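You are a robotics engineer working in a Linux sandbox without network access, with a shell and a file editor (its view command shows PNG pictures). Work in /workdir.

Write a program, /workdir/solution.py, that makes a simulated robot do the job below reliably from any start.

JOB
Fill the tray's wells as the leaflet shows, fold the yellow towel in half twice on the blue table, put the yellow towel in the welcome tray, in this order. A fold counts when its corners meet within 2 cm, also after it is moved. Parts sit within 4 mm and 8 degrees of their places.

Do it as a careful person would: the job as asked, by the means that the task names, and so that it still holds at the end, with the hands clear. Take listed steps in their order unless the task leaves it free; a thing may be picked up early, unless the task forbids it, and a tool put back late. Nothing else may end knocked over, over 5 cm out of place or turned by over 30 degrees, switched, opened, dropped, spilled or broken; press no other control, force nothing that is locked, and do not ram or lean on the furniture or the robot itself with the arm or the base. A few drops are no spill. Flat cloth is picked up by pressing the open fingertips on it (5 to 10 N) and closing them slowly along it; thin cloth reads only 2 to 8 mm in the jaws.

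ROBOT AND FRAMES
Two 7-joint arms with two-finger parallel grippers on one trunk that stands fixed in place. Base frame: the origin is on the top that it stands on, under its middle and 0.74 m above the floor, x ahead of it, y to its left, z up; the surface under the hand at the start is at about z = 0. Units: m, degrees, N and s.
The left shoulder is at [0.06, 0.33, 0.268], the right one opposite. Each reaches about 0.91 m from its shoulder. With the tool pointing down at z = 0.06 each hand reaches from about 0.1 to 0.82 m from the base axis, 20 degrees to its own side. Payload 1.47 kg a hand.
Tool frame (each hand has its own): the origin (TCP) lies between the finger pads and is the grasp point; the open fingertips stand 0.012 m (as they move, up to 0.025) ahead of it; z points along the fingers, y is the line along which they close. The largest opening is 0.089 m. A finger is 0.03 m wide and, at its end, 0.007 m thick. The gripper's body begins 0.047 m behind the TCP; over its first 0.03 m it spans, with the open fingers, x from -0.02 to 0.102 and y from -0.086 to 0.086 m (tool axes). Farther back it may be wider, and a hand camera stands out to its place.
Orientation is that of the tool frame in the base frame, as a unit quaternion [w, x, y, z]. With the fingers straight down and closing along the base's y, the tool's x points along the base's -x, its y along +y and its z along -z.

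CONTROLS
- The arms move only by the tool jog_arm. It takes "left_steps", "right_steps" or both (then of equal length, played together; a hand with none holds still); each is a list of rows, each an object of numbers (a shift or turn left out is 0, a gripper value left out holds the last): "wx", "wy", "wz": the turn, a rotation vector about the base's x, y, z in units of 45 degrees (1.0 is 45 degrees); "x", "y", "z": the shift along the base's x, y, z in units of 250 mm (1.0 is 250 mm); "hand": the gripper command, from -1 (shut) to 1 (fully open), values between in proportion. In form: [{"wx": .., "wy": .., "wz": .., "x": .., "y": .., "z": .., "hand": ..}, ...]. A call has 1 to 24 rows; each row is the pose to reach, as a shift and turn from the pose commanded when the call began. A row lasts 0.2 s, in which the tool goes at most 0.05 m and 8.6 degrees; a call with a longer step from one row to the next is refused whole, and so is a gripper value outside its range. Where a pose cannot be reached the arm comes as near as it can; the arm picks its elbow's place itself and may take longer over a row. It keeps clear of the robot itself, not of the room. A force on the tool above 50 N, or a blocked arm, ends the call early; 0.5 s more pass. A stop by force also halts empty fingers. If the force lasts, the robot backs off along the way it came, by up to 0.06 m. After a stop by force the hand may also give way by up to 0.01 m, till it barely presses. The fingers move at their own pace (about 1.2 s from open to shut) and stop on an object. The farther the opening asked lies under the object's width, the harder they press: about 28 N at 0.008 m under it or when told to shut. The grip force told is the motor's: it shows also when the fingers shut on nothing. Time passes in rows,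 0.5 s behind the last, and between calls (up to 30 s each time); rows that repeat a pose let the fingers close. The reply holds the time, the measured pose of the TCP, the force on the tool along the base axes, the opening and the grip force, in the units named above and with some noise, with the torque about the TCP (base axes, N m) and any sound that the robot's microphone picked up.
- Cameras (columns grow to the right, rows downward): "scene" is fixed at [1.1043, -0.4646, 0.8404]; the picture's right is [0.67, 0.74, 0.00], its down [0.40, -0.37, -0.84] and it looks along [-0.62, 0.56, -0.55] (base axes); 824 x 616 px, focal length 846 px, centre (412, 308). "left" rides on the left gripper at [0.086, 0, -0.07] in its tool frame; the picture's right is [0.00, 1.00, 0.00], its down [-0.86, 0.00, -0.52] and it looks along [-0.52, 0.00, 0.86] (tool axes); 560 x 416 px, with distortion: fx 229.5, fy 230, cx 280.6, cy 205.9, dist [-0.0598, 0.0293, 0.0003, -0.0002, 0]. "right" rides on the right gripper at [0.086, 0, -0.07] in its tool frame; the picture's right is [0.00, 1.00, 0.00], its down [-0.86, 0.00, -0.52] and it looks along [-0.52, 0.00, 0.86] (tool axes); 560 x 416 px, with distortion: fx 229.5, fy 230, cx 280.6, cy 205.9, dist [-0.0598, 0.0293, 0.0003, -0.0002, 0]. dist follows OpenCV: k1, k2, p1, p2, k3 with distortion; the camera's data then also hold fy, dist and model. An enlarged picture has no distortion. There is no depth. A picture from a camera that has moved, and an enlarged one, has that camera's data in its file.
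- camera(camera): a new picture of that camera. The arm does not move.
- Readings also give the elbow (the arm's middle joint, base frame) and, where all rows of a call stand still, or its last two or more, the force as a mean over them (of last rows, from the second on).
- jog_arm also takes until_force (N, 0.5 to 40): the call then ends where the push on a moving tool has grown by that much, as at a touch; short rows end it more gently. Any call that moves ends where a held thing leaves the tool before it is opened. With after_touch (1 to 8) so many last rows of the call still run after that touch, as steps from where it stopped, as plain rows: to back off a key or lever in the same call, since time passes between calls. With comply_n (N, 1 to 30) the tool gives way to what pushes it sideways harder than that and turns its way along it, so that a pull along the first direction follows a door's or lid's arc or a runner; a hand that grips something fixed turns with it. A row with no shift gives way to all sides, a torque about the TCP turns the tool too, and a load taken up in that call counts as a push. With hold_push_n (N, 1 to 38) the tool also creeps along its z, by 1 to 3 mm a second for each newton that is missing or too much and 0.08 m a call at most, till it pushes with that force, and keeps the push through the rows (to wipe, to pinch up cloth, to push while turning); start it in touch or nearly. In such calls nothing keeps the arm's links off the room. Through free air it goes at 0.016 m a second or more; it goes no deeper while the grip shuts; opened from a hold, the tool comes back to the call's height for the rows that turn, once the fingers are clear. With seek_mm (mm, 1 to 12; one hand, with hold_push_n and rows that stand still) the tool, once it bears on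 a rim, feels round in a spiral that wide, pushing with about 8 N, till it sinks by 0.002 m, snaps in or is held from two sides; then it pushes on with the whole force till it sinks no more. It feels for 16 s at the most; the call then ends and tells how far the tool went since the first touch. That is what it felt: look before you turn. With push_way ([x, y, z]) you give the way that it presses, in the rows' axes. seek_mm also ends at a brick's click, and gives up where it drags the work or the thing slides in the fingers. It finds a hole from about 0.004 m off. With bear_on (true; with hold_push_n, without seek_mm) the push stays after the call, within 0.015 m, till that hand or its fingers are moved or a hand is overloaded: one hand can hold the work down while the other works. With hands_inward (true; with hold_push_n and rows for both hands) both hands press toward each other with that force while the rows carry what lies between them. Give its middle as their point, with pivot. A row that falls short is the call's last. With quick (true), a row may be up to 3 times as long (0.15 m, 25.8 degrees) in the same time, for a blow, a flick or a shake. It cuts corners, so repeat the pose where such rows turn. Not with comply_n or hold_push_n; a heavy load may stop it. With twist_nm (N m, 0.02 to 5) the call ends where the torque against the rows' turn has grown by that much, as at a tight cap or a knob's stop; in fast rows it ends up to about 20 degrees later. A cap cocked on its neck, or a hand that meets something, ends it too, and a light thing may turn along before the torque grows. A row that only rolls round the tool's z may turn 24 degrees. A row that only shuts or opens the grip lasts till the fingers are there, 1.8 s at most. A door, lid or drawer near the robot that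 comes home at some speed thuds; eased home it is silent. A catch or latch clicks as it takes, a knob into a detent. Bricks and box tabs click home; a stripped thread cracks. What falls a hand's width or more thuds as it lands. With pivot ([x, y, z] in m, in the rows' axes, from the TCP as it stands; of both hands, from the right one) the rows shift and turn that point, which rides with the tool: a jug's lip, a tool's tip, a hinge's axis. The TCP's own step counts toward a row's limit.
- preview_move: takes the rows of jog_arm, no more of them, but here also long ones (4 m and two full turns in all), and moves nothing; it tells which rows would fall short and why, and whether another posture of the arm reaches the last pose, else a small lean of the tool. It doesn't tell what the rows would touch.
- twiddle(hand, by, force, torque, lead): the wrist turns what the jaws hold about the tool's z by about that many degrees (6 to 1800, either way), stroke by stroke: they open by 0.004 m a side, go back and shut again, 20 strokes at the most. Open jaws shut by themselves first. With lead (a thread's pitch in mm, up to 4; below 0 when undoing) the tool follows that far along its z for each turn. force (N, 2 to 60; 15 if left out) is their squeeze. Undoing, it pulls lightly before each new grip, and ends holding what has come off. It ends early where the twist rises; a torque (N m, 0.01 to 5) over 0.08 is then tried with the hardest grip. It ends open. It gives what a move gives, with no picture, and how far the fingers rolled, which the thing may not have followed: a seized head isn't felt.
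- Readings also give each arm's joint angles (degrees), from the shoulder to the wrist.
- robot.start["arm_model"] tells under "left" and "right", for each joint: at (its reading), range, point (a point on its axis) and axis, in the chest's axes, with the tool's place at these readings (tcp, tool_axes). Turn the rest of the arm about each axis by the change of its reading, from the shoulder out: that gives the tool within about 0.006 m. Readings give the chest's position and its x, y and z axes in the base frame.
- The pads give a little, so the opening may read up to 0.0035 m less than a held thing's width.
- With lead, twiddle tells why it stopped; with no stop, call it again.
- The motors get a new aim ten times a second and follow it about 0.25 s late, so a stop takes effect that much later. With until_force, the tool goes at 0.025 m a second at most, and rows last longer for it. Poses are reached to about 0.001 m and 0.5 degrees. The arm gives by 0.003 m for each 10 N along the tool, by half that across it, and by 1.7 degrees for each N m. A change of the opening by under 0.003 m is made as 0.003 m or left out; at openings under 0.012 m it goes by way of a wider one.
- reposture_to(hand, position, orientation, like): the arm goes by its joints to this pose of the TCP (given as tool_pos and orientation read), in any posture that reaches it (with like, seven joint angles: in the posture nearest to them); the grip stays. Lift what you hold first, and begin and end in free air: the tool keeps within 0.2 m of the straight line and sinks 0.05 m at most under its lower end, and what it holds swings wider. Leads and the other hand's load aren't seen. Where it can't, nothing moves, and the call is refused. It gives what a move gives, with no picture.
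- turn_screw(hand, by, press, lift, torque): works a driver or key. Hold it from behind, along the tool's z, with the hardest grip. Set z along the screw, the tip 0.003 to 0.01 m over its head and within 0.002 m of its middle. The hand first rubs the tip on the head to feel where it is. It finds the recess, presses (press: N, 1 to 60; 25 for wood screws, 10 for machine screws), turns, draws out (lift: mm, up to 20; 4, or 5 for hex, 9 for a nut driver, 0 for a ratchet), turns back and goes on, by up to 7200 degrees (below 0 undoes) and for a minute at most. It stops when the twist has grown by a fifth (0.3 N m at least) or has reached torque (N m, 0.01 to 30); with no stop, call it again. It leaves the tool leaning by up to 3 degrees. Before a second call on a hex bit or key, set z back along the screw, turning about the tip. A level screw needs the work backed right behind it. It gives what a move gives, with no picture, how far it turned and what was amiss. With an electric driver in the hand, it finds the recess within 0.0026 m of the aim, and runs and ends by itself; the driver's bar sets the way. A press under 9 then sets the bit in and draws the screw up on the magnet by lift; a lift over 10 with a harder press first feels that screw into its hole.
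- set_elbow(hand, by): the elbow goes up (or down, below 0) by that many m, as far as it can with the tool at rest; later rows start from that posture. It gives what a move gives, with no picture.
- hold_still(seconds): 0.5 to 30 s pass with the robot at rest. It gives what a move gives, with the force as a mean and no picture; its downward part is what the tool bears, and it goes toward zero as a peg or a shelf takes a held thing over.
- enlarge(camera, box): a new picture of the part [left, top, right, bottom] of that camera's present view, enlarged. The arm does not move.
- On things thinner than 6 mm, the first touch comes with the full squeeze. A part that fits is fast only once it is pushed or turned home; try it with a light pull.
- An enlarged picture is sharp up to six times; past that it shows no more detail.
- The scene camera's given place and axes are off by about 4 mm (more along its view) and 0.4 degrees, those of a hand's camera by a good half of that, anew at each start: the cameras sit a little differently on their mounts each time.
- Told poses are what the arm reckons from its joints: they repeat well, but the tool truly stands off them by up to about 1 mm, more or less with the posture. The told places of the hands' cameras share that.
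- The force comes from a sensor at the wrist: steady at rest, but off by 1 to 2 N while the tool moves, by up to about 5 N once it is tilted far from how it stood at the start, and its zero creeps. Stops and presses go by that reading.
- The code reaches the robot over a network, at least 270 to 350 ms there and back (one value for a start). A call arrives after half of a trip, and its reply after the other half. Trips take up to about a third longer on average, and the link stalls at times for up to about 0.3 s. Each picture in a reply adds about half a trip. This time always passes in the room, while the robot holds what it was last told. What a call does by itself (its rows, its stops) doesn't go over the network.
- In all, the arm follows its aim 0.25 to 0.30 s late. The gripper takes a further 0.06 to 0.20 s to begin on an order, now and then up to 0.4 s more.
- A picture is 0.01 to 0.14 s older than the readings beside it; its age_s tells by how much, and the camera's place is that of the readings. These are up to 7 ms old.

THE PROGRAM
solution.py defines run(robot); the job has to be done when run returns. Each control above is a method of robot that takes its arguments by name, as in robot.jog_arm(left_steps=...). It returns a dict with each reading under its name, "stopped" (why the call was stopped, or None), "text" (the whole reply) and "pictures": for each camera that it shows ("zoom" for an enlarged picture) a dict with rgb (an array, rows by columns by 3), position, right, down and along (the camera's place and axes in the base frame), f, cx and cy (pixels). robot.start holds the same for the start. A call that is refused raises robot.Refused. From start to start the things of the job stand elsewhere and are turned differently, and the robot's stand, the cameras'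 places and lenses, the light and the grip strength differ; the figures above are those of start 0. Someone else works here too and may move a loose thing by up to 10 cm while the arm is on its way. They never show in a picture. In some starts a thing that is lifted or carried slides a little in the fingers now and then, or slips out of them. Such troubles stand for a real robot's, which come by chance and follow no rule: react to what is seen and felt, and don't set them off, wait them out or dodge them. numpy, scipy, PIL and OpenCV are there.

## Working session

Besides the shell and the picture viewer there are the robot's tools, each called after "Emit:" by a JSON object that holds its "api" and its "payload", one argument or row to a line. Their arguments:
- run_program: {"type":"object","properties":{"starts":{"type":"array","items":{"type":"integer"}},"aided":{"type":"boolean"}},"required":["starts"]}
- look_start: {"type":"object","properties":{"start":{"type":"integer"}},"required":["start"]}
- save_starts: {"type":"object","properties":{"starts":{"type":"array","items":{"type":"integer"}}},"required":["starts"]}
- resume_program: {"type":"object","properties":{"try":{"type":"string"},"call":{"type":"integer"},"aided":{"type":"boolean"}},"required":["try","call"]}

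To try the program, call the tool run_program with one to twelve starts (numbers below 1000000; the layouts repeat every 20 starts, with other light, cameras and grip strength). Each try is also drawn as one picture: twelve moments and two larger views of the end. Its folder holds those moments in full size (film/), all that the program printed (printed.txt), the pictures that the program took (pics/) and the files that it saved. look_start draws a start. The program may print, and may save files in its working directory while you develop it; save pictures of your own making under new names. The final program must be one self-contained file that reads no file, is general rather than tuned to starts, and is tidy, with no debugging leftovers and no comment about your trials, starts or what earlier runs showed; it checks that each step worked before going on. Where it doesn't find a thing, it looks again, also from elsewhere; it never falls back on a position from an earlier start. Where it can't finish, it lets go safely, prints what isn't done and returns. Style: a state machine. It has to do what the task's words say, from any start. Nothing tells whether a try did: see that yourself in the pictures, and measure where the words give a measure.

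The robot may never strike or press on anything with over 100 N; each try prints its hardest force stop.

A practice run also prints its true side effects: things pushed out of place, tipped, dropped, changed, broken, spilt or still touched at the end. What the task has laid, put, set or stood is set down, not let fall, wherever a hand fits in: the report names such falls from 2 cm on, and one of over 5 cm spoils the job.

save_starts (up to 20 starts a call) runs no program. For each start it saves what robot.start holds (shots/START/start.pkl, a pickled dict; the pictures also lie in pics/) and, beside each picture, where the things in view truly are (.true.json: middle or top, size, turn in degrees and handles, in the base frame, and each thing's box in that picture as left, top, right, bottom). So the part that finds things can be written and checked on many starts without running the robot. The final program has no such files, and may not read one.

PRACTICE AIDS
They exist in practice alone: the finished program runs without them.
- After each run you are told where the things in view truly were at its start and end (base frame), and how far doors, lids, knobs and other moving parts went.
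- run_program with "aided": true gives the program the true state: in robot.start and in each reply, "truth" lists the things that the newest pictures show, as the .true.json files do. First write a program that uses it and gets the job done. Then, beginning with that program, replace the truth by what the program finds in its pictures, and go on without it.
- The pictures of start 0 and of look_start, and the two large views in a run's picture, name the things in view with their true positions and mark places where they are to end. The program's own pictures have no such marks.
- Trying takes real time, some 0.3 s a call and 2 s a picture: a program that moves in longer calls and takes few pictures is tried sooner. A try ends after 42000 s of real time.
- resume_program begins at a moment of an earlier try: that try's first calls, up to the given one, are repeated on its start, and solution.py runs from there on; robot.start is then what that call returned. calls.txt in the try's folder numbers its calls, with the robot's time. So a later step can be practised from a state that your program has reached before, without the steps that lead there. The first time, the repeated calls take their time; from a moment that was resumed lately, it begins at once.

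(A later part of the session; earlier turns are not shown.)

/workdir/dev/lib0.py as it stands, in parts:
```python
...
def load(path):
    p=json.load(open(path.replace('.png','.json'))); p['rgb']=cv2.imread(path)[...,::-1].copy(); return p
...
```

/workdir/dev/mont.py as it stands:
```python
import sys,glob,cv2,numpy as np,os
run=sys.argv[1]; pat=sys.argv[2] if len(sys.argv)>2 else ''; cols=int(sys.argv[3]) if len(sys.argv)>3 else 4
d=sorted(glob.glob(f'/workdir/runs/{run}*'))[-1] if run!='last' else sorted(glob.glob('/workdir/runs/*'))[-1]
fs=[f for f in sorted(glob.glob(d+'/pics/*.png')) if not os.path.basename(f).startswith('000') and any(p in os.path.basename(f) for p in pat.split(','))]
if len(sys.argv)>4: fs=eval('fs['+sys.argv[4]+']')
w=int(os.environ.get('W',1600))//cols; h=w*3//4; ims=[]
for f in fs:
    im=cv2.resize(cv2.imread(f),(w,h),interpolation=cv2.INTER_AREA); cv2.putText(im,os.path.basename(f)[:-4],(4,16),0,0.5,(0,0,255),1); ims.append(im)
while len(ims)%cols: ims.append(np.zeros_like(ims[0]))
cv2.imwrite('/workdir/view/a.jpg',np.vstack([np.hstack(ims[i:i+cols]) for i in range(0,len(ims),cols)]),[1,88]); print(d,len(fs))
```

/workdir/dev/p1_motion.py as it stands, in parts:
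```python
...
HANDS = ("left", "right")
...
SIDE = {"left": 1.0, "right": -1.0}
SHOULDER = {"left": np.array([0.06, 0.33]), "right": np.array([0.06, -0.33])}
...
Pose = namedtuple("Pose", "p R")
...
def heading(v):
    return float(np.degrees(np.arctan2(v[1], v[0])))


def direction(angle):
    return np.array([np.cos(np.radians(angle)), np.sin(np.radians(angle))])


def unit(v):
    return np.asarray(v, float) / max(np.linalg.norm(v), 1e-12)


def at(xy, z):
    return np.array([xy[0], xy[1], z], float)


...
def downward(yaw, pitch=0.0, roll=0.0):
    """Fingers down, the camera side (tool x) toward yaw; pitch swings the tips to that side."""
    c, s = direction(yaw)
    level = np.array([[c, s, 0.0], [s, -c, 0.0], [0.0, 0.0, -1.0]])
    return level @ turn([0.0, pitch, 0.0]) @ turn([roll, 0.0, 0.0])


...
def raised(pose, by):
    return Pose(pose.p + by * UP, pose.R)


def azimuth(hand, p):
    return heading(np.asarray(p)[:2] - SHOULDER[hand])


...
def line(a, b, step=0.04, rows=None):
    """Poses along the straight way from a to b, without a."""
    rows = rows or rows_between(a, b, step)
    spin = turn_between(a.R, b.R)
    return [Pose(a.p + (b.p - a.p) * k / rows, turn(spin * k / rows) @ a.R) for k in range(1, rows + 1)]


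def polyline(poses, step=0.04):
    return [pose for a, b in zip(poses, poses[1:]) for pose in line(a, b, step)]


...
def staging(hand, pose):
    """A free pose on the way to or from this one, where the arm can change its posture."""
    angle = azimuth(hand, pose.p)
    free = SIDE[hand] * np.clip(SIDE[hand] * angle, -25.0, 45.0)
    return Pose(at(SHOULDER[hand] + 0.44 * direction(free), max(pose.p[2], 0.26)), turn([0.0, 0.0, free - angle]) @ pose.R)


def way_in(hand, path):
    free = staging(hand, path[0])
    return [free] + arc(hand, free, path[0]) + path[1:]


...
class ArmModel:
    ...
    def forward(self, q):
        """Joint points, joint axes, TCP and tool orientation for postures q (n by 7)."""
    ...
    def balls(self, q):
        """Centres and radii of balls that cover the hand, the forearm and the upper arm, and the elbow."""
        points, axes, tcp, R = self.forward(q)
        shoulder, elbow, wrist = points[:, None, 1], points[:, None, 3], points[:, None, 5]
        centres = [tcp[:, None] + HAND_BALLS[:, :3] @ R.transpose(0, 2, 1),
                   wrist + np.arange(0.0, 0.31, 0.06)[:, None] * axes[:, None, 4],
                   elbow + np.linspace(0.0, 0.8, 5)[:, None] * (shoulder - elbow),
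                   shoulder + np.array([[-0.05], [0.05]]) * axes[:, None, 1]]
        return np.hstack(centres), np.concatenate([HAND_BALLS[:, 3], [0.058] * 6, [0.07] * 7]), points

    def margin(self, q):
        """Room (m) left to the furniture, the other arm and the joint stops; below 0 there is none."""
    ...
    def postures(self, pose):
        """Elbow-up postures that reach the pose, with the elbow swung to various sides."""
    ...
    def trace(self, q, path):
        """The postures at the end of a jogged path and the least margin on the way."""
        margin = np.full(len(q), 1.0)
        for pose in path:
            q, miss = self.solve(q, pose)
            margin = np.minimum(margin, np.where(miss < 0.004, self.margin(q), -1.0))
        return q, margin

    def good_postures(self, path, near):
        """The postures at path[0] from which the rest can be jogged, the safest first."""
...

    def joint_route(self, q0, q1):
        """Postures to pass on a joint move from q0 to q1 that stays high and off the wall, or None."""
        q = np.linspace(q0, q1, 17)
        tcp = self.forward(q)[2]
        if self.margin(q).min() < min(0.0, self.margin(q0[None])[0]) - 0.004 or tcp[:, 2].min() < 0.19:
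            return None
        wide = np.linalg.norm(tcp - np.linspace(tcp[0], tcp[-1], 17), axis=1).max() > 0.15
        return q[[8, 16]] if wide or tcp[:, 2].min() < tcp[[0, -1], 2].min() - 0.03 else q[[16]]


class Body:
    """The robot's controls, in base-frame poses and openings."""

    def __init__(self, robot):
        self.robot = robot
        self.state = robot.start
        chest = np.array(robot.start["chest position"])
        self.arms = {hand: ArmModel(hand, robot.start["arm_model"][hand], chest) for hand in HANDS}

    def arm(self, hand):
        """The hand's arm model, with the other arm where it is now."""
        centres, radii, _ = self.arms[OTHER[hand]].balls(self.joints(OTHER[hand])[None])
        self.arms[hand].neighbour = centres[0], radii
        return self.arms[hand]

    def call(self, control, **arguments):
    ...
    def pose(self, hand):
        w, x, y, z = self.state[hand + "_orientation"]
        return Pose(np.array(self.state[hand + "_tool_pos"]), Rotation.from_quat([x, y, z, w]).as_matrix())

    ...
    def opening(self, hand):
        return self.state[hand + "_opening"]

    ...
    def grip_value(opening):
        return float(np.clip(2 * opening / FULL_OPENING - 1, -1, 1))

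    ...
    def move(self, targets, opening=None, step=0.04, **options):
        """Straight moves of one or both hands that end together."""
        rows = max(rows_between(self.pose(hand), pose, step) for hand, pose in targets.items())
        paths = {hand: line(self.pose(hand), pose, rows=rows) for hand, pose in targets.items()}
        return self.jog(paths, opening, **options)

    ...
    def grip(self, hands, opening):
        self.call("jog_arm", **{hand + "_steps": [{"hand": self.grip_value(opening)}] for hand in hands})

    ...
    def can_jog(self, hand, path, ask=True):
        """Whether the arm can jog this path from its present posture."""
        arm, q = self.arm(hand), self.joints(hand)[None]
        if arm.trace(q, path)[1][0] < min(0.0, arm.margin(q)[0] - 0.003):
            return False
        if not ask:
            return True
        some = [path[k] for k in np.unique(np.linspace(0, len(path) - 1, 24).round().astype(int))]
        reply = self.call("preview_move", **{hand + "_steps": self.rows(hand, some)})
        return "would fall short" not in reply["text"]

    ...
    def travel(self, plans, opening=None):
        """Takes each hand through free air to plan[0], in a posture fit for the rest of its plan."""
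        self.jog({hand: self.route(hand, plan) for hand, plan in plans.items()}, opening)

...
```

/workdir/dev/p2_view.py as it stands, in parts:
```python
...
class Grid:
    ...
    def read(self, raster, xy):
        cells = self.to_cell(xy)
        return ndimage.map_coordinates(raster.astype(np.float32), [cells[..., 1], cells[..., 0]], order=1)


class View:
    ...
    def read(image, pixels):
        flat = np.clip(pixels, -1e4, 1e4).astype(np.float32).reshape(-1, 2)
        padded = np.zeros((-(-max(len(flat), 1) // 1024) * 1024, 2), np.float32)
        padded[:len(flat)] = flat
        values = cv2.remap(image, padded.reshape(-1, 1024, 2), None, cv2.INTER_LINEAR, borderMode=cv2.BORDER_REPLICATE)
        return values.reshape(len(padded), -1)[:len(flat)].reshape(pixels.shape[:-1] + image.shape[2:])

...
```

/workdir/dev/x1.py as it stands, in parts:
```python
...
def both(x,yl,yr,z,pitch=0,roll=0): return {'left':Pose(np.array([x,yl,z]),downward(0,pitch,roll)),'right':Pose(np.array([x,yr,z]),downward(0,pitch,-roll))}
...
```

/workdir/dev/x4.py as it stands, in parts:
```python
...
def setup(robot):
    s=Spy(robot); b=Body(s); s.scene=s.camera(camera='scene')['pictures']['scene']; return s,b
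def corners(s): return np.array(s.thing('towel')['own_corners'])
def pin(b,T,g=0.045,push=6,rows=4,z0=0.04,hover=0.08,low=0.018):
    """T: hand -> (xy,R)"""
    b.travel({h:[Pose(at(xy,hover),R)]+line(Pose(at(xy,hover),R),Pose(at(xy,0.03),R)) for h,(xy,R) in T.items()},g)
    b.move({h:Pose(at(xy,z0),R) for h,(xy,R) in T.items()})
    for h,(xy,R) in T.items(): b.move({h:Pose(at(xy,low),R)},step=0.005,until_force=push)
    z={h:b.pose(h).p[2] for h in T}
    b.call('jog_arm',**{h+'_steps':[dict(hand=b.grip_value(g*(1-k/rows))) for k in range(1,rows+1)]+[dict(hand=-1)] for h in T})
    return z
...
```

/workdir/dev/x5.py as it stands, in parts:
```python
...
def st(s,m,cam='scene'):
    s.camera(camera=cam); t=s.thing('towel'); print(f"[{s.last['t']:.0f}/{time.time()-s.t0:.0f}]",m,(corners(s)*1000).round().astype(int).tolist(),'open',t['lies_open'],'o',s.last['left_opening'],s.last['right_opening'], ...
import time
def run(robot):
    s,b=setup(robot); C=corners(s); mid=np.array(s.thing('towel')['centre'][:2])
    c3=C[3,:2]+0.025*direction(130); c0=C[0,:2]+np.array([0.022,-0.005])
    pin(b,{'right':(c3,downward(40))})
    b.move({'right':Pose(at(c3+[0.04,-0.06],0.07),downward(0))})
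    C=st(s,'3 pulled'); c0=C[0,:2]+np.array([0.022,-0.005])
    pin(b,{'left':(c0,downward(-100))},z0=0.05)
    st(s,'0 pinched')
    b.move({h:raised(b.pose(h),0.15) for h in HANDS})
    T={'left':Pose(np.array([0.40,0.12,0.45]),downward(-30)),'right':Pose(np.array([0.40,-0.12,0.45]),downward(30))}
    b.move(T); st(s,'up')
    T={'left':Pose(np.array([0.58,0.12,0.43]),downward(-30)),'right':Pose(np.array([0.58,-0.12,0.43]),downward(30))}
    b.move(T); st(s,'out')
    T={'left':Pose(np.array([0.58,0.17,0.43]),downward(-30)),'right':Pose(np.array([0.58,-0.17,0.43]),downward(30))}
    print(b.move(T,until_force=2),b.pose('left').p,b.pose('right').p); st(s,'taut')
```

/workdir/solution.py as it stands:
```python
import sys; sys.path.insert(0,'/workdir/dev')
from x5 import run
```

```bash
cd /workdir/dev; python3 - <<'E'
import pickle,collections,re
from p1_motion import *
D=pickle.load(open('../runs/012_start3/prev.pkl','rb'))
print(collections.Counter(re.sub(r'[-0-9.]+','N',d[4])[:110] for d in D).most_common(4))
class R: start=pickle.load(open('../shots/3/start.pkl','rb'))
b=Body(R); rng=np.random.default_rng(0); ok=[]; import time; t=time.time()
for k in range(100):
    h=HANDS[k%2]; arm=b.arm(h); arm.neighbour=(arm.neighbour[0]*0+[0,0,5],arm.neighbour[1])
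    Q=[]
    for j in range(2):
        az=rng.uniform(-60,60); p=staging(h,Pose(at(SHOULDER[h]+0.3*direction(az),0.13),downward(az+rng.uniform(-160,160),rng.choice([0,0,-24,24]))))
        q=arm.postures(p); Q.append(q[rng.integers(len(q))])
    r=arm.joint_route(*Q); ok.append(0 if r is None else len(r))
    if r is None:
        q=np.linspace(*Q,17); print(h,Q[0].round(),Q[1].round(),arm.margin(q).min().round(3),arm.forward(q)[2][:,2].min().round(3))
print(collections.Counter(ok),time.time()-t)
E
```

```text
[('every row is in reach', 74), ("left hand would fall short: row N, N, N, N, N (row N: the arm would meet the robot's body; short by N m and N ", 13), ("right hand would fall short: row N, N, N, N, N, N, N, N (row N: the arm would meet the robot's body; short by ", 12), ("left hand would fall short: row N, N, N, N, N, N, N, N, N (row N: the arm would meet the robot's body; short b", 11)]
left [ 89. -69. -65. 113. -60. 103. -27.] [-78. -42.  71. 118.  59.  95.  54.] -0.121 0.26
right [ 40.   1. -16. 111. -21.  80. -57.] [ -52.  -42.   73.  123.   19.   65. -115.] -0.005 0.26
left [-103.  -69.   65.  113.   60.  103.   78.] [ 62.  -9. -42. 119.  -7.  68.  28.] -0.043 0.26
left [-35. -13.  56. 119.  11.  69.  97.] [130. -69. -65. 113. -60. 103. 167.] -0.021 0.26
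right [ -41.   29.   75.   96.  -12.   94. -137.] [  65.   18.  -53.   95.   19.   98. -170.] 0.016 0.177
right [114. -77. -59. 136. -76.  84.  46.] [-122.  -49.   70.  126.   28.   64. -129.] -0.148 0.26
left [-78. -74.  58. 134.  80.  96. -77.] [ 53. -12. -56. 119. -11.  69. -68.] -0.076 0.26
right [ -50.  -20.   67.  118.   20.   71. -128.] [129. -69. -65. 113. -60. 103. -56.] -0.051 0.26
right [-92. -51.  59. 134.  66.  75. -77.] [100. -20. -67. 118. -19.  71. -43.] -0.048 0.26
right [122. -71. -63. 116. -77. 122. -45.] [-48.  -8.  28. 119.   4.  68. 102.] -0.021 0.26
left [-61. -23.  25. 140.  -3.  40.  32.] [126. -67. -60. 129. -77. 100. -82.] -0.055 0.26
right [101. -75. -67. 119. -49.  84. 136.] [-75.  -8.  28. 119.   4.  68.  12.] -0.061 0.26
left [100. -20. -67. 118. -20.  71.  10.] [-150.  -69.   65.  113.   60.  103.   81.] -0.065 0.26
left [ -77.  -59.   63.  125.   72.  100. -110.] [ 18.  -7. -14. 119.  -2.  68. 128.] -0.012 0.26
Counter({1: 75, 0: 14, 2: 11}) 1.0426135063171387
```

```bash
cd /workdir/dev; python3 - <<'E'
s=open('p1_motion.py').read()
a=s.index('    def joint_route('); b=s.index('class Body:')
s=s[:a]+'''    def joint_route(self, q0, q1):
        """Postures to pass on a joint move from q0 to q1 that stays high and off the wall, or None."""
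        allowed = min(0.0, self.margin(q0[None])[0]) - 0.004
        sign = -SIDE[self.hand]
        toward = np.mean([azimuth(self.hand, p) for p in self.forward(np.array([q0, q1]))[2]])
        stretched = np.array([sign * toward, 12.0, 0.0, 95.0, 0.0, 73.0, (q0[6] + q1[6]) / 2])
        for stops in ([q0, q1], [q0, stretched, q1]):
            route = []
            for a, b in zip(stops, stops[1:]):
                q = np.linspace(a, b, 17)
                tcp = self.forward(q)[2]
                if self.margin(q).min() < allowed or tcp[:, 2].min() < 0.19:
                    break
                wide = np.linalg.norm(tcp - np.linspace(tcp[0], tcp[-1], 17), axis=1).max() > 0.15
                route += [q[8], b] if wide or tcp[:, 2].min() < tcp[[0, -1], 2].min() - 0.03 else [b]
            else:
                return np.array(route)
        return None


'''+s[b:]
s=s.replace('''        return "would fall short" not in reply["text"]''','''        return "fall short" not in reply["text"]''')
open('p1_motion.py','w').write(s)
E
python3 - <<'E'
import pickle,collections,re
from p1_motion import *
class R: start=pickle.load(open('../shots/3/start.pkl','rb'))
b=Body(R); rng=np.random.default_rng(0); ok=[]; import time; t=time.time()
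print(b.arms['left'].forward(np.array([[0,12,0,95,0,73,0.]]))[2:])
for k in range(200):
    h=HANDS[k%2]; arm=b.arm(h); arm.neighbour=(arm.neighbour[0]*0+[0,0,5],arm.neighbour[1])
    Q=[]
    for j in range(2):
        az=rng.uniform(-60,60); p=staging(h,Pose(at(SHOULDER[h]+0.3*direction(az),0.13),downward(az+rng.uniform(-160,160),rng.choice([0,0,-24,24]))))
        q=arm.postures(p); Q.append(q[rng.integers(len(q))])
    r=arm.joint_route(*Q); ok.append(0 if r is None else len(r))
    if r is None:
        q=np.linspace(*Q,17); print(h,Q[0].round(),Q[1].round(),arm.margin(q).min().round(3),arm.forward(q)[2][:,2].min().round(3))
print(collections.Counter(ok),time.time()-t)
E
```

```text
(array([[0.59837959, 0.32993796, 0.27084536]]), array([[[ 1.00000000e+00,  2.64564609e-05,  1.15892560e-05],
        [ 2.64563513e-05, -1.00000000e+00,  9.45328456e-06],
        [ 1.15895061e-05, -9.45297794e-06, -1.00000000e+00]]]))
left [-78. -74.  58. 134.  80.  96. -77.] [ 53. -12. -56. 119. -11.  69. -68.] -0.076 0.26
left [ -15.   -8.  -28.  119.   -4.   68. -108.] [ 87. -69. -65. 113. -60. 103. 126.] -0.017 0.26
Counter({1: 156, 2: 24, 3: 17, 0: 2, 4: 1}) 1.8978748321533203
```

```bash
cd /workdir; python3 - <<'E'
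s=open('dev/x4.py').read()
a=s.index('def pin('); b=s.index('def run(')
s=s[:a]+'''def pin(b,T,g=0.045,push=8,rows=4,z0=0.04,hover=0.1,low=0.018,then=None):
    """T: hand -> (xy,R)"""
    b.travel({h:[Pose(at(xy,hover),R)]+polyline([Pose(at(xy,hover),R),Pose(at(xy,0.03),R)]+(then[h] if then else [])) for h,(xy,R) in T.items()},g)
    b.move({h:Pose(at(xy,z0),R) for h,(xy,R) in T.items()})
    for h,(xy,R) in T.items(): b.move({h:Pose(at(xy,low),R)},step=0.005,until_force=5)
    z={h:b.pose(h).p[2].round(4) for h in T}
    b.call('jog_arm',hold_push_n=push,**{h+'_steps':[dict(hand=b.grip_value(g))]*2+[dict(hand=b.grip_value(g*(1-k/rows))) for k in range(1,rows+1)] for h in T})
    print('  pinch',{h:(float(z[h]),float(b.pose(h).p[2]),b.opening(h)) for h in T})
    return z
'''+s[b:]
open('dev/x4.py','w').write(s)
s=open('dev/x5.py').read()
s=s.replace("c3=C[3,:2]+0.025*direction(130)","c3=C[3,:2]+0.022*direction(120)").replace("downward(40))","downward(0))")
open('dev/x5.py','w').write(s)
E
```

```text
(no output)
```

Emit:
{"api": "resume_program", "payload": {
  "try": "runs/005_start1",
  "call": 64,
  "aided": true
}}

```text
start 1: the program crashed; ended at 228 s after 9 calls; force stops 0; side effects: face towel is still touched; picture: runs/015_start1/film.png
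truly, at the start (base frame, m): oak welcome tray middle [0.244, 0.678, 0.017], turned 78.0 degrees; blue tooth tumbler middle [0.172, 0.04, 0.043], turned -26.0 degrees; little shampoo bottle middle [0.265, 0.028, 0.039], turned 55.0 degrees; little gel bottle middle [0.367, -0.09, 0.043], turned -115.0 degrees; little lotion bottle middle [0.479, 0.158, 0.046], turned -24.0 degrees; wrapped rose soap middle [0.322, 0.038, 0.031], turned 79.0 degrees; yellow towel middle [0.284, 0.238, 0.022], its own corners [[0.196, 0.189, 0.009], [0.313, 0.321, 0.003], [0.296, 0.258, 0.064], [0.343, 0.087, 0.003]], 25% lying open; blue table top [0.17, 0.3, 0.0], turned 90.0 degrees; welcome tray top [0.251, 0.715, 0.006], turned 78.0 degrees
truly, at the end (base frame, m): oak welcome tray middle [0.244, 0.683, 0.017], turned 78.0 degrees; blue tooth tumbler middle [0.109, 0.605, 0.049], turned -12.0 degrees; little shampoo bottle middle [0.174, 0.591, 0.045], turned 47.0 degrees; little gel bottle middle [0.227, 0.581, 0.049], turned -94.0 degrees; little lotion bottle middle [0.277, 0.57, 0.052], turned -16.0 degrees; wrapped rose soap middle [0.35, 0.556, 0.041], turned 79.0 degrees; yellow towel middle [0.303, 0.199, 0.019], its own corners [[0.213, 0.181, 0.035], [0.316, 0.315, 0.003], [0.359, 0.229, 0.01], [0.384, 0.043, 0.038]], 36% lying open; blue table top [0.17, 0.3, 0.0], turned 90.0 degrees; welcome tray top [0.252, 0.72, 0.006], turned 78.0 degrees; welcome tray leaflet middle [-0.064, 0.686, 0.133], turned 90.0 degrees
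  pinch {'right': (0.0301, 0.0302, 0.0065)}
[227/106] 3 pulled [[213, 181, 35], [316, 315, 3], [359, 229, 10], [384, 43, 38]] open 0.36 o 0.064 0.006 call 9
Traceback (most recent call last):
  File "/workdir/dev/x5.py", line 11, in run
    pin(b,{'left':(c0,downward(-100))},z0=0.05)
    ~~~^^^^^^^^^^^^^^^^^^^^^^^^^^^^^^^^^^^^^^^^
  File "/workdir/dev/x4.py", line 16, in pin
    b.travel({h:[Pose(at(xy,hover),R)]+polyline([Pose(at(xy,hover),R),Pose(at(xy,0.03),R)]+(then[h] if then else [])) for h,(xy,R) in T.items()},g)
    ~~~~~~~~^^^^^^^^^^^^^^^^^^^^^^^^^^^^^^^^^^^^^^^^^^^^^^^^^^^^^^^^^^^^^^^^^^^^^^^^^^^^^^^^^^^^^^^^^^^^^^^^^^^^^^^^^^^^^^^^^^^^^^^^^^^^^^^^^^^^^^^
  File "/workdir/dev/p1_motion.py", line 412, in travel
    self.jog({hand: self.route(hand, plan) for hand, plan in plans.items()}, opening)
                    ~~~~~~~~~~^^^^^^^^^^^^
  File "/workdir/dev/p1_motion.py", line 408, in route
    raise OutOfReach(f"the {hand} arm has no safe way there")
p1_motion.OutOfReach: the left arm has no safe way there
```

```bash
cd /workdir; python3 dev/mont.py last scene 3 2:
```

```text
/workdir/runs/015_start1 1
```

View /workdir/view/a.jpg

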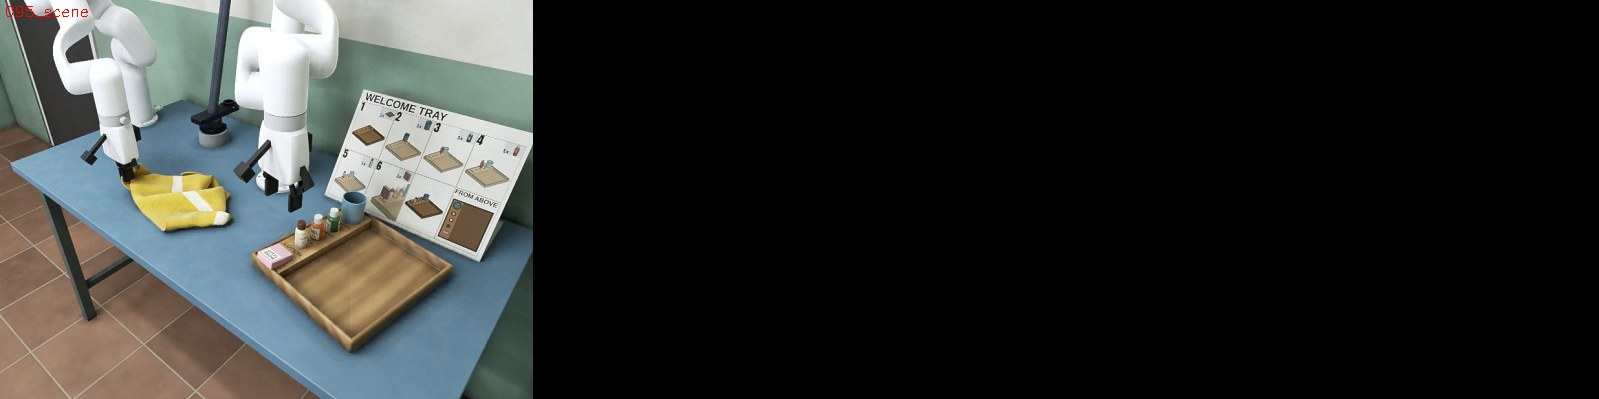

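```bash
cd /workdir; tail -3 runs/015_start1/calls.txt | cut -c1-150; cat > dev/x6.py <<'E'
from x5 import *
def run(robot):
    s,b=setup(robot)
    if robot.start['t']<240:
        b.travel({'left':[Pose(np.array([0.45,0.2,0.33]),downward(0,-15))]})
        for y in (-0.1,-0.22):
            b.move({'right':Pose(np.array([0.36,y,0.07]),downward(0))}); st(s,'drag','left')
        b.move({'left':Pose(np.array([0.45,0.05,0.33]),downward(0,-15))}); st(s,'drag','left')
    else:
        C=corners(s)
        pin(b,{'left':(np.array([0.235,0.165]),downward(0,-15)),'right':(C[0,:2]+[0.015,0.02],downward(0,-15))},z0=0.05,hover=0.1)
        b.move(both(0.40,0.18,-0.2,0.33)); st(s,'up')
        b.move(both(0.50,0.18,-0.18,0.33))
        b.move(both(0.50,0.25,-0.25,0.33),until_force=2); y=(b.pose('left').p[1]-b.pose('right').p[1])/2-0.004; print(y); st(s,'taut')
        P=[both(x,y,-y,z,p) for x,z,p in ((0.50,0.31,0),(0.42,0.285,0),(0.32,0.21,-8),(0.24,0.12,-16),(0.2,0.05,-20))]
        b.jog({h:polyline([b.pose(h)]+[p[h] for p in P]) for h in HANDS}); st(s,'laid')
        b.grip(HANDS,0.045); b.move({h:raised(b.pose(h),0.1) for h in HANDS}); b.move(both(0.45,0.15,-0.15,0.33,-15)); st(s,'released','left')
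E
sed -i 's/x5/x6/' solution.py
```

```text
71 225.2 s jog_arm
72 227.4 s jog_arm
73 227.8 s camera
```

Emit:
{"api": "resume_program", "payload": {
  "try": "runs/015_start1",
  "call": 73,
  "aided": true
}}

```text
start 1: the program ran to its end; ended at 239 s after 9 calls; force stops 0; side effects: face towel is still touched; picture: runs/016_start1/film.png
truly, at the start (base frame, m): oak welcome tray middle [0.244, 0.678, 0.017], turned 78.0 degrees; blue tooth tumbler middle [0.172, 0.04, 0.043], turned -26.0 degrees; little shampoo bottle middle [0.265, 0.028, 0.039], turned 55.0 degrees; little gel bottle middle [0.367, -0.09, 0.043], turned -115.0 degrees; little lotion bottle middle [0.479, 0.158, 0.046], turned -24.0 degrees; wrapped rose soap middle [0.322, 0.038, 0.031], turned 79.0 degrees; yellow towel middle [0.284, 0.238, 0.022], its own corners [[0.196, 0.189, 0.009], [0.313, 0.321, 0.003], [0.296, 0.258, 0.064], [0.343, 0.087, 0.003]], 25% lying open; blue table top [0.17, 0.3, 0.0], turned 90.0 degrees; welcome tray top [0.251, 0.715, 0.006], turned 78.0 degrees
truly, at the end (base frame, m): oak welcome tray middle [0.244, 0.683, 0.017], turned 78.0 degrees; blue tooth tumbler middle [0.109, 0.605, 0.049], turned -12.0 degrees; little shampoo bottle middle [0.174, 0.591, 0.045], turned 47.0 degrees; little gel bottle middle [0.227, 0.581, 0.049], turned -94.0 degrees; little lotion bottle middle [0.277, 0.57, 0.052], turned -16.0 degrees; wrapped rose soap middle [0.35, 0.556, 0.041], turned 79.0 degrees; yellow towel middle [0.33, -0.045, 0.017], its own corners [[0.207, -0.055, 0.03], [0.377, 0.089, 0.003], [0.409, -0.032, 0.008], [0.373, -0.221, 0.043]], 42% lying open; blue table top [0.17, 0.3, 0.0], turned 90.0 degrees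; welcome tray top [0.252, 0.72, 0.006], turned 78.0 degrees
[234/59] drag [[202, 58, 33], [358, 208, 3], [398, 90, 8], [372, -101, 44]] open 0.41 o 0.064 0.006 call 5
[236/82] drag [[207, -55, 30], [377, 89, 3], [409, -32, 8], [373, -221, 43]] open 0.42 o 0.064 0.006 call 7
[238/101] drag [[207, -55, 30], [377, 89, 3], [409, -32, 8], [373, -221, 43]] open 0.42 o 0.0645 0.006 call 9
```

Emit:
{"api": "resume_program", "payload": {
  "try": "runs/010_start1",
  "call": 102,
  "aided": true
}}

```text
start 1: the program crashed; ended at 289 s after 2 calls; force stops 0; side effects: none; picture: runs/017_start1/film.png
truly, at the start (base frame, m): oak welcome tray middle [0.244, 0.678, 0.017], turned 78.0 degrees; blue tooth tumbler middle [0.172, 0.04, 0.043], turned -26.0 degrees; little shampoo bottle middle [0.265, 0.028, 0.039], turned 55.0 degrees; little gel bottle middle [0.367, -0.09, 0.043], turned -115.0 degrees; little lotion bottle middle [0.479, 0.158, 0.046], turned -24.0 degrees; wrapped rose soap middle [0.322, 0.038, 0.031], turned 79.0 degrees; yellow towel middle [0.284, 0.238, 0.022], its own corners [[0.196, 0.189, 0.009], [0.313, 0.321, 0.003], [0.296, 0.258, 0.064], [0.343, 0.087, 0.003]], 25% lying open; blue table top [0.17, 0.3, 0.0], turned 90.0 degrees; welcome tray top [0.251, 0.715, 0.006], turned 78.0 degrees
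truly, at the end (base frame, m): oak welcome tray middle [0.244, 0.683, 0.017], turned 78.0 degrees; blue tooth tumbler middle [0.109, 0.605, 0.049], turned -12.0 degrees; little shampoo bottle middle [0.174, 0.591, 0.045], turned 47.0 degrees; little gel bottle middle [0.227, 0.581, 0.049], turned -94.0 degrees; little lotion bottle middle [0.277, 0.57, 0.052], turned -16.0 degrees; wrapped rose soap middle [0.35, 0.556, 0.041], turned 79.0 degrees; yellow towel middle [0.25, -0.011, 0.009], its own corners [[0.234, -0.229, 0.009], [0.231, 0.212, 0.014], [0.277, 0.013, 0.003], [0.362, -0.249, 0.006]], 55% lying open; blue table top [0.17, 0.3, 0.0], turned 90.0 degrees; welcome tray top [0.252, 0.72, 0.006], turned 78.0 degrees
Traceback (most recent call last):
  File "/workdir/dev/x6.py", line 11, in run
    pin(b,{'left':(np.array([0.235,0.165]),downward(0,-15)),'right':(C[0,:2]+[0.015,0.02],downward(0,-15))},z0=0.05,hover=0.1)
    ~~~^^^^^^^^^^^^^^^^^^^^^^^^^^^^^^^^^^^^^^^^^^^^^^^^^^^^^^^^^^^^^^^^^^^^^^^^^^^^^^^^^^^^^^^^^^^^^^^^^^^^^^^^^^^^^^^^^^^^^^^
  File "/workdir/dev/x4.py", line 16, in pin
    b.travel({h:[Pose(at(xy,hover),R)]+polyline([Pose(at(xy,hover),R),Pose(at(xy,0.03),R)]+(then[h] if then else [])) for h,(xy,R) in T.items()},g)
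    ~~~~~~~~^^^^^^^^^^^^^^^^^^^^^^^^^^^^^^^^^^^^^^^^^^^^^^^^^^^^^^^^^^^^^^^^^^^^^^^^^^^^^^^^^^^^^^^^^^^^^^^^^^^^^^^^^^^^^^^^^^^^^^^^^^^^^^^^^^^^^^^
  File "/workdir/dev/p1_motion.py", line 412, in travel
    self.jog({hand: self.route(hand, plan) for hand, plan in plans.items()}, opening)
                    ~~~~~~~~~~^^^^^^^^^^^^
  File "/workdir/dev/p1_motion.py", line 408, in route
    raise OutOfReach(f"the {hand} arm has no safe way there")
p1_motion.OutOfReach: the right arm has no safe way there
```

```bash
cd /workdir; ls -d runs/01[6-9]*; stat -c '%w %y %n' runs/01[6-9]*/log.txt; cat > dev/mm.py <<'E'
import sys,glob,cv2,numpy as np,os
cols=int(sys.argv[1]); fs=[]
for a in sys.argv[2:]:
    run,pat,sl=(a.split('/')+['',':'])[:3]; sl=sl or ':'
    for d in (sorted(glob.glob(f'/workdir/runs/{run}*'),key=lambda d:int(d.split('start')[1])) if run!='last' else sorted(glob.glob('/workdir/runs/*'))[-1:]):
        f=[f for f in sorted(glob.glob(d+'/pics/*.png')) if not os.path.basename(f).startswith('000') and any(p in os.path.basename(f) for p in pat.split(','))]
        try: x=eval('f['+sl+']')
        except IndexError: continue
        fs+=x if isinstance(x,list) else [x]
w=int(os.environ.get('W',1600))//cols; h=w*3//4; ims=[]
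for f in fs:
    im=cv2.resize(cv2.imread(f),(w,h),interpolation=cv2.INTER_AREA); cv2.putText(im,f.split('/')[3].replace('_start','s')+' '+os.path.basename(f)[:-4],(4,16),0,0.5,(0,0,255),1); ims.append(im)
while len(ims)%cols: ims.append(np.zeros_like(ims[0]))
cv2.imwrite('/workdir/view/a.jpg',np.vstack([np.hstack(ims[i:i+cols]) for i in range(0,len(ims),cols)]),[1,88]); print(len(fs))
E
python3 dev/mm.py 4 016/left/-3: 017//-4:
```

```text
runs/016_start1
runs/017_start1
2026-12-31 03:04:53.859411361 +0000 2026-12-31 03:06:34.663415613 +0000 runs/016_start1/log.txt
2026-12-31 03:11:18.775427596 +0000 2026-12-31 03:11:22.979479167 +0000 runs/017_start1/log.txt
5
```

View /workdir/view/a.jpg

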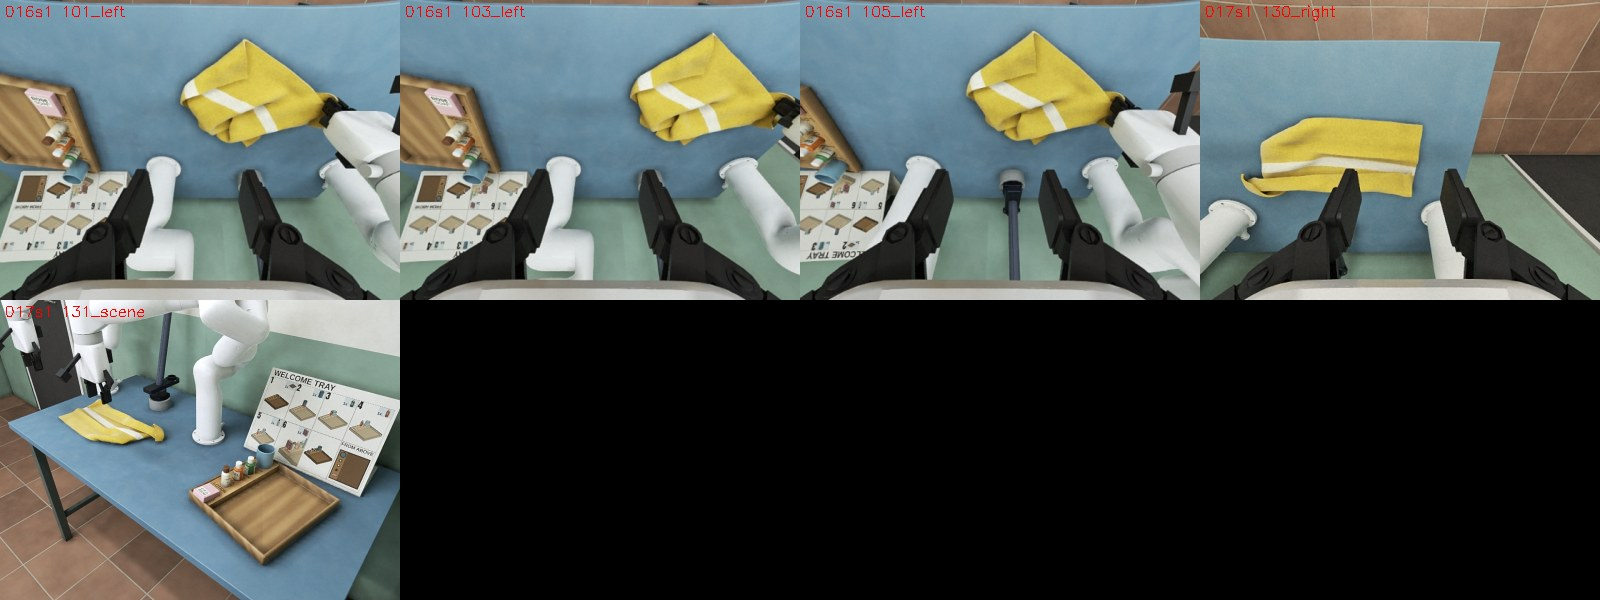

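```bash
cd /workdir/dev; cat ../runs/017_start1/log.txt | cut -c1-200; tail -5 ../runs/010_start1/log.txt | cut -c1-250; python3 - <<'E'
import pickle,collections,re
from p1_motion import *
np.set_printoptions(precision=3,suppress=True,linewidth=150)
class R: start=pickle.load(open('../shots/1/start.pkl','rb'))
b=Body(R)
for h in HANDS:
    arm=b.arm(h); arm.neighbour=(arm.neighbour[0]*0+[0,0,5],arm.neighbour[1])
arm=b.arms['right']
for xy,pitch in (((0.249,-0.209),-15),((0.249,-0.209),0),((0.2,-0.22),-20),((0.2,-0.22),0),((0.3,-0.22),0)):
    Rr=downward(0,pitch); plan=[Pose(at(xy,0.1),Rr)]+line(Pose(at(xy,0.1),Rr),Pose(at(xy,0.03),Rr))
    way=way_in('right',plan); q=arm.postures(way[0]); print(xy,pitch,len(q),arm.trace(q,way[1:])[1], arm.postures(plan[-1])[:,:3].round().tolist())
E
```

```text
1 t=288/3 camera {'camera': 'scene'} 
2 t=288/4 preview_move {'left_steps': 9}  every row is in reach
16 t=287/194 jog_arm {'left_steps': 8, 'right_steps': 8}  |l [0.4199, 0.1995, 0.2703] o=0.0603 F=[-0.6, -0.4, -0.1] e=0.12 |r [0.4206, -0.1996, 0.2705] o=0.0603 F=[0.1, 0.1, 0.2] e=0.02 hardest press of base, trunk or arm so far: 73 N
17 t=287/196 camera {'camera': 'scene'} 
[287/196] released C=[[234, -229, 9], [231, 212, 14], [277, 13, 3], [362, -249, 6]] open=0.55 top=0.039 o=0.0603,0.0603
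18 t=287/198 camera {'camera': 'left'} 
19 t=287/200 camera {'camera': 'right'} 
(0.249, -0.209) -15 10 [-0.057 -0.081 -0.091 -0.096 -0.098 -0.099 -0.098 -0.094 -0.081 -0.047] [[100.0, -85.0, -89.0]]
(0.249, -0.209) 0 15 [-0.141 -0.141 -0.125 -0.115 -0.101 -0.114 -0.121 -0.124 -0.123 -0.118 -0.108 -0.091 -0.065  0.029 -0.003] [[93.0, -73.0, -84.0]]
(0.2, -0.22) -20 9 [-0.084 -0.071 -0.082 -0.092 -0.097 -0.098 -0.095 -0.086 -0.061] []
(0.2, -0.22) 0 15 [-0.19  -0.192 -0.182 -0.174 -0.162 -0.145 -0.125 -0.103 -0.088 -0.081 -0.066 -0.042 -0.017 -0.01  -0.029] []
(0.3, -0.22) 0 15 [-0.072 -0.076 -0.087 -0.109 -0.12  -0.127 -0.13  -0.131 -0.13  -0.127 -0.12  -0.109 -0.087  0.029  0.001] []
```

```bash
cd /workdir/dev; python3 - <<'E'
import pickle,collections,re
from p1_motion import *
np.set_printoptions(precision=3,suppress=True,linewidth=150)
class R: start=pickle.load(open('../shots/1/start.pkl','rb'))
b=Body(R)
for h in HANDS:
    arm=b.arm(h); arm.neighbour=(arm.neighbour[0]*0+[0,0,5],arm.neighbour[1])
arm=b.arms['right']; print(arm.limits.T); print(arm.forward(np.array([[0,0,0,90,0,90,0.]]))[0][0], arm.forward(np.array([[0,0,0,90,0,90,0.]]))[2])
arm.margin0=arm.margin; arm.margin=lambda q:np.ones(len(q))
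for xy,pitch,z in (((0.3,-0.22),0,0.03),((0.249,-0.209),-15,0.03),((0.2,-0.22),-30,0.03)):
    q=arm.postures(Pose(at(xy,z),downward(0,pitch))); P=arm.forward(q)[0]
    for k in range(0,len(q),2): print(q[k].round(),P[k,2],P[k,3],arm.margin0(q[k:k+1]))
    print()
E
grep -h "hardest press" ../runs/0*/log.txt | sed -E 's/.*hardest press[^0-9]*//' | sort | uniq -c | head; grep -m2 "hardest press" ../runs/010_start1/log.txt ../runs/009_start1/log.txt ../runs/008_start1/log.txt| cut -c1-300
```

```text
[[-175. -116. -175.   -3. -175.  -95. -175.]
 [ 175.  118.  175.  181.  175.  178.  175.]]
[[ 0.06  -0.33   0.268]
 [ 0.06  -0.33   0.268]
 [ 0.06  -0.33   0.561]
 [ 0.112 -0.33   0.561]
 [ 0.455 -0.33   0.639]
 [ 0.455 -0.33   0.639]
 [ 0.531 -0.33   0.542]] [[ 0.531 -0.33   0.392]]
[-35. -29.  74. 167.  54.  35. -12.] [-0.055 -0.248  0.525] [-0.015 -0.215  0.532] [-0.067]
[ -5. -15.  36. 170.  22.  24.  10.] [-0.013 -0.323  0.552] [ 0.03  -0.296  0.562] [-0.125]
[ 25. -12.  -0. 170.  -0.  22.  25.] [ 0.002 -0.356  0.554] [ 0.049 -0.335  0.565] [-0.131]
[ 55. -15. -36. 170. -22.  24.  39.] [ 0.017 -0.39   0.552] [ 0.066 -0.375  0.562] [-0.125]
[ 85. -29. -74. 167. -54.  35.  62.] [ 0.047 -0.471  0.525] [ 0.098 -0.462  0.532] [-0.067]

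[-50. -81.  86. 159.  76.  96. -29.] [-0.128 -0.11   0.314] [-0.088 -0.076  0.318] [-0.058]
[-20. -17.  52. 165.  31.  43.   4.] [-0.021 -0.302  0.548] [ 0.022 -0.273  0.558] [-0.08]
[ 10. -12.  19. 166.  17.  40.  14.] [ 0.    -0.341  0.555] [ 0.045 -0.315  0.565] [-0.096]
[ 40. -12. -14. 167.   6.  38.  22.] [ 0.014 -0.369  0.555] [ 0.061 -0.346  0.565] [-0.099]
[ 70. -16. -48. 167.  -9.  38.  33.] [ 0.033 -0.407  0.549] [ 0.081 -0.388  0.559] [-0.093]
[100. -85. -89. 160. -73.  88.  79.] [ 0.113 -0.617  0.294] [ 0.165 -0.607  0.295] [0.015]

[ -82. -167.   62.  147.   68.  187.  -75.] [ 0.051 -0.265 -0.018] [ 0.094 -0.235 -0.012] [-0.292]
[-52. -43.  85. 160.  54.  76. -19.] [-0.063 -0.171  0.481] [-0.019 -0.141  0.484] [0.007]
[-22. -11.  50. 164.  26.  55.   4.] [ 0.009 -0.309  0.556] [ 0.054 -0.284  0.562] [-0.109]
[  8.  -8.  18. 164.  19.  53.  10.] [ 0.021 -0.335  0.558] [ 0.067 -0.312  0.565] [-0.116]
[ 38.  -8. -13. 164.  14.  51.  14.] [ 0.029 -0.354  0.558] [ 0.076 -0.332  0.565] [-0.118]
[ 68. -10. -45. 165.   6.  50.  20.] [ 0.04  -0.379  0.556] [ 0.088 -0.359  0.563] [-0.118]
[ 98. -35. -84. 163. -28.  56.  47.] [ 0.082 -0.496  0.509] [ 0.133 -0.485  0.511] [-0.051]
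[ 128. -182.  -60.  152.  -82.  178.  105.] [ 0.053 -0.321 -0.025] [ 0.105 -0.314 -0.026] [-0.306]

     47 73 N
      1 73 N stopped in row 1 (right hand): the force on the tool changed by as much as was asked; the commanded pose now lies on the row's line, as far along as t
      1 73 N stopped in row 2 (right hand): the held thing left the tool; the commanded pose is now the measured one
      1 73 N stopped in row 3 (left hand): the force on the tool changed by as much as was asked; the commanded pose now lies on the row's line, as far along as th
      1 73 N stopped in row 5 (left hand): the force on the tool changed by as much as was asked; the commanded pose now lies on the row's line, as far along as th
      5 73 N stopped in row 5 (right hand): the force on the tool changed by as much as was asked; the commanded pose now lies on the row's line, as far along as t
../runs/010_start1/log.txt:1 t=255/6 reposture_to {'hand': 'left'}  |l [0.4845, 0.2164, 0.3289] o=0.0603 F=[-0.1, -0.3, -0.2] e=0.07 hardest press of base, trunk or arm so far: 73 N
../runs/010_start1/log.txt:2 t=259/14 reposture_to {'hand': 'left'}  |l [0.2555, 0.2148, 0.0801] o=0.0603 F=[0.0, -0.3, -0.4] e=0.04 hardest press of base, trunk or arm so far: 73 N
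../runs/009_start1/log.txt:2 t=214/14 reposture_to {'hand': 'left'}  |l [0.3025, 0.3624, 0.0801] o=0.064 F=[-0.2, -0.4, -0.4] e=-0.02 hardest press of base, trunk or arm so far: 73 N
../runs/009_start1/log.txt:3 t=219/29 jog_arm {'right_steps': 20, 'left_steps': 20}  |l [0.3036, 0.3616, 0.0804] o=0.0452 F=[0.1, -0.2, -0.6] e=-0.02 |r [0.3378, 0.1067, 0.0793] o=0.0452 F=[0.0, -0.3, 0.4] e=0.17 hardest press of base, trunk or arm so far: 73 Ngrep: ../runs/008_start1/log.txt: No such file or directory
```

```bash
cd /workdir/dev; python3 - <<'E'
import pickle
from p1_motion import *
np.set_printoptions(precision=3,suppress=True,linewidth=150)
class R: start=pickle.load(open('../shots/1/start.pkl','rb'))
b=Body(R)
for h in HANDS: print(b.arms[h].forward(np.array([[0,0,0,90,0,90,0.]]))[1][0].tolist().__repr__()[:0], b.arms[h].forward(np.array([[0,0,0,90,0,90,0.]]))[1][0].round(1).tolist())
E
sed -i 's/wrist + np.arange(0.0, 0.31, 0.06)\[:, None\] \* axes\[:, None, 4\]/wrist - np.arange(0.0, 0.31, 0.06)[:, None] * axes[:, None, 4] * self.forearm_sign/' p1_motion.py; grep -n forearm_sign p1_motion.py
```

```text
 [[0.0, 0.0, -1.0], [-0.0, 1.0, 0.0], [0.0, -0.0, -1.0], [-0.0, 1.0, -0.0], [-1.0, -0.0, -0.0], [0.0, 1.0, 0.0], [-0.0, -0.0, 1.0]]
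 [[0.0, 0.0, 1.0], [0.0, 1.0, 0.0], [-0.0, -0.0, 1.0], [0.0, 1.0, 0.0], [1.0, -0.0, 0.0], [0.0, 1.0, 0.0], [0.0, -0.0, -1.0]]
228:                   wrist - np.arange(0.0, 0.31, 0.06)[:, None] * axes[:, None, 4] * self.forearm_sign,
```

```bash
cd /workdir/dev; sed -i 's/wrist - np.arange(0.0, 0.31, 0.06)\[:, None\] \* axes\[:, None, 4\] \* self.forearm_sign/wrist + SIDE[self.hand] * np.arange(0.0, 0.31, 0.06)[:, None] * axes[:, None, 4]/' p1_motion.py; python3 - <<'E'
import pickle
from p1_motion import *
class R: start=pickle.load(open('../shots/1/start.pkl','rb'))
b=Body(R)
for h in HANDS:
    arm=b.arm(h); arm.neighbour=(arm.neighbour[0]*0+[0,0,5],arm.neighbour[1])
arm=b.arms['right']
for pitch in (0,-20):
  print('pitch',pitch)
  for x in (0.14,0.17,0.2,0.24,0.3,0.4,0.5):
    row=[]
    for y in (-0.34,-0.28,-0.22,-0.16,-0.1,0,0.1,0.2,0.26):
        Rr=downward(0,pitch); xy=(x,y); plan=[Pose(at(xy,0.1),Rr)]+line(Pose(at(xy,0.1),Rr),Pose(at(xy,0.028),Rr))
        row.append(len(arm.good_postures(way_in('right',plan),np.zeros(7))))
    print(x,row)
E
```

```text
pitch 0
0.14 [0, 0, 0, 1, 8, 10, 10, 9, 0]
0.17 [0, 0, 0, 2, 8, 10, 9, 9, 9]
0.2 [0, 0, 0, 6, 8, 11, 11, 9, 9]
0.24 [0, 0, 3, 7, 9, 11, 11, 10, 10]
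0.3 [0, 2, 7, 10, 12, 13, 11, 10, 11]
0.4 [15, 15, 10, 14, 14, 13, 12, 10, 12]
0.5 [15, 15, 13, 15, 13, 13, 11, 11, 0]
pitch -20
0.14 [0, 0, 0, 4, 7, 10, 11, 10, 11]
0.17 [0, 0, 2, 6, 7, 14, 12, 11, 12]
0.2 [0, 0, 3, 5, 9, 11, 12, 12, 12]
0.24 [0, 2, 5, 8, 8, 12, 11, 11, 12]
0.3 [9, 9, 9, 7, 8, 11, 12, 12, 12]
0.4 [9, 9, 9, 9, 9, 9, 9, 12, 0]
0.5 [9, 9, 9, 9, 9, 9, 9, 0, 0]
```

```bash
cd /workdir; grep -n -i -B2 -m2 "hardest\|blocked" runs/00[2-5]*/printed.txt runs/00[2-7]*/log.txt 2>/dev/null | cut -c1-260 | head -20; grep -ho "e=-0\.[0-9]*" runs/011*/log.txt | sort | uniq -c; grep -l "hardest" runs/011*/log.txt
```

```text
runs/004_start1/printed.txt-10-[280.92577388 211.04360741]
runs/004_start1/printed.txt-11-   !! stops so far: 1
runs/004_start1/printed.txt:12:   !! stopped in row 11 (left hand): the arm was blocked (forearm on something outside); the commanded pose is now the measured one
runs/004_start1/printed.txt:13:   stopped: stopped in row 11 (left hand): the arm was blocked (forearm on something outside); the commanded pose is now the measured one
--
runs/005_start1/printed.txt-3-[22s/53s] lifted | l [0.1724, 0.0401, 0.2001] o=0.0559 F=[-0.2, -0.2, -1.3]
runs/005_start1/printed.txt-4-   !! stops so far: 1
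runs/005_start1/printed.txt:5:   !! stopped in row 20 (left hand): the arm was blocked; the commanded pose is now the measured one
runs/005_start1/printed.txt:6:   stopped: stopped in row 20 (left hand): the arm was blocked; the commanded pose is now the measured one
     12 e=-0.00
     13 e=-0.01
     17 e=-0.02
      1 e=-0.07
```

```bash
cd /workdir; cat > dev/x6.py <<'E'
from x5 import *
def hang(s,b,y0=0.18):
    b.move(both(0.42,y0,-y0,0.34)); b.move(both(0.50,y0,-y0,0.34))
    b.move(both(0.50,0.26,-0.26,0.34),until_force=2); y=(b.pose('left').p[1]-b.pose('right').p[1])/2-0.004; print('half span',y); st(s,'taut'); return y
def follow(b,P): b.jog({h:polyline([b.pose(h)]+[p[h] for p in P]) for h in HANDS})
def run(robot):
    s,b=setup(robot)
    C=corners(s)
    end=both(0.23,0.21,-0.21,0.06,-20)
    pin(b,{'left':(np.array([0.235,0.165]),downward(0,-15)),'right':(C[0,:2]+[0.015,0.025],downward(0,-15))},z0=0.05,hover=0.1)
    y=hang(s,b)
    follow(b,[both(x,y,-y,z,p) for x,z,p in ((0.50,0.30,0),(0.42,0.275,0),(0.33,0.21,-8),(0.26,0.12,-16),(0.225,0.055,-20))]); st(s,'laid')
    b.grip(HANDS,0.045); b.move({h:raised(b.pose(h),0.1) for h in HANDS}); b.move(both(0.45,0.15,-0.15,0.33,-15)); C=st(s,'released','left')
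    if np.linalg.norm(C[2]-C[3])<0.43: return
    u=unit(C[2,:2]-C[3,:2]); n=np.array([u[1],-u[0]]); yaw=heading(n)
    pin(b,{'left':(C[2,:2]-0.025*u-0.017*n,downward(yaw)),'right':(C[3,:2]+0.025*u-0.017*n,downward(yaw))})
    y=hang(s,b,0.2)
    follow(b,[both(x,y,-y,z,p) for x,z,p in ((0.50,0.30,0),(0.42,0.275,0),(0.33,0.21,-8),(0.27,0.13,-15))]); C=st(s,'half laid'); st(s,'','left')
E
```

```text
(no output)
```

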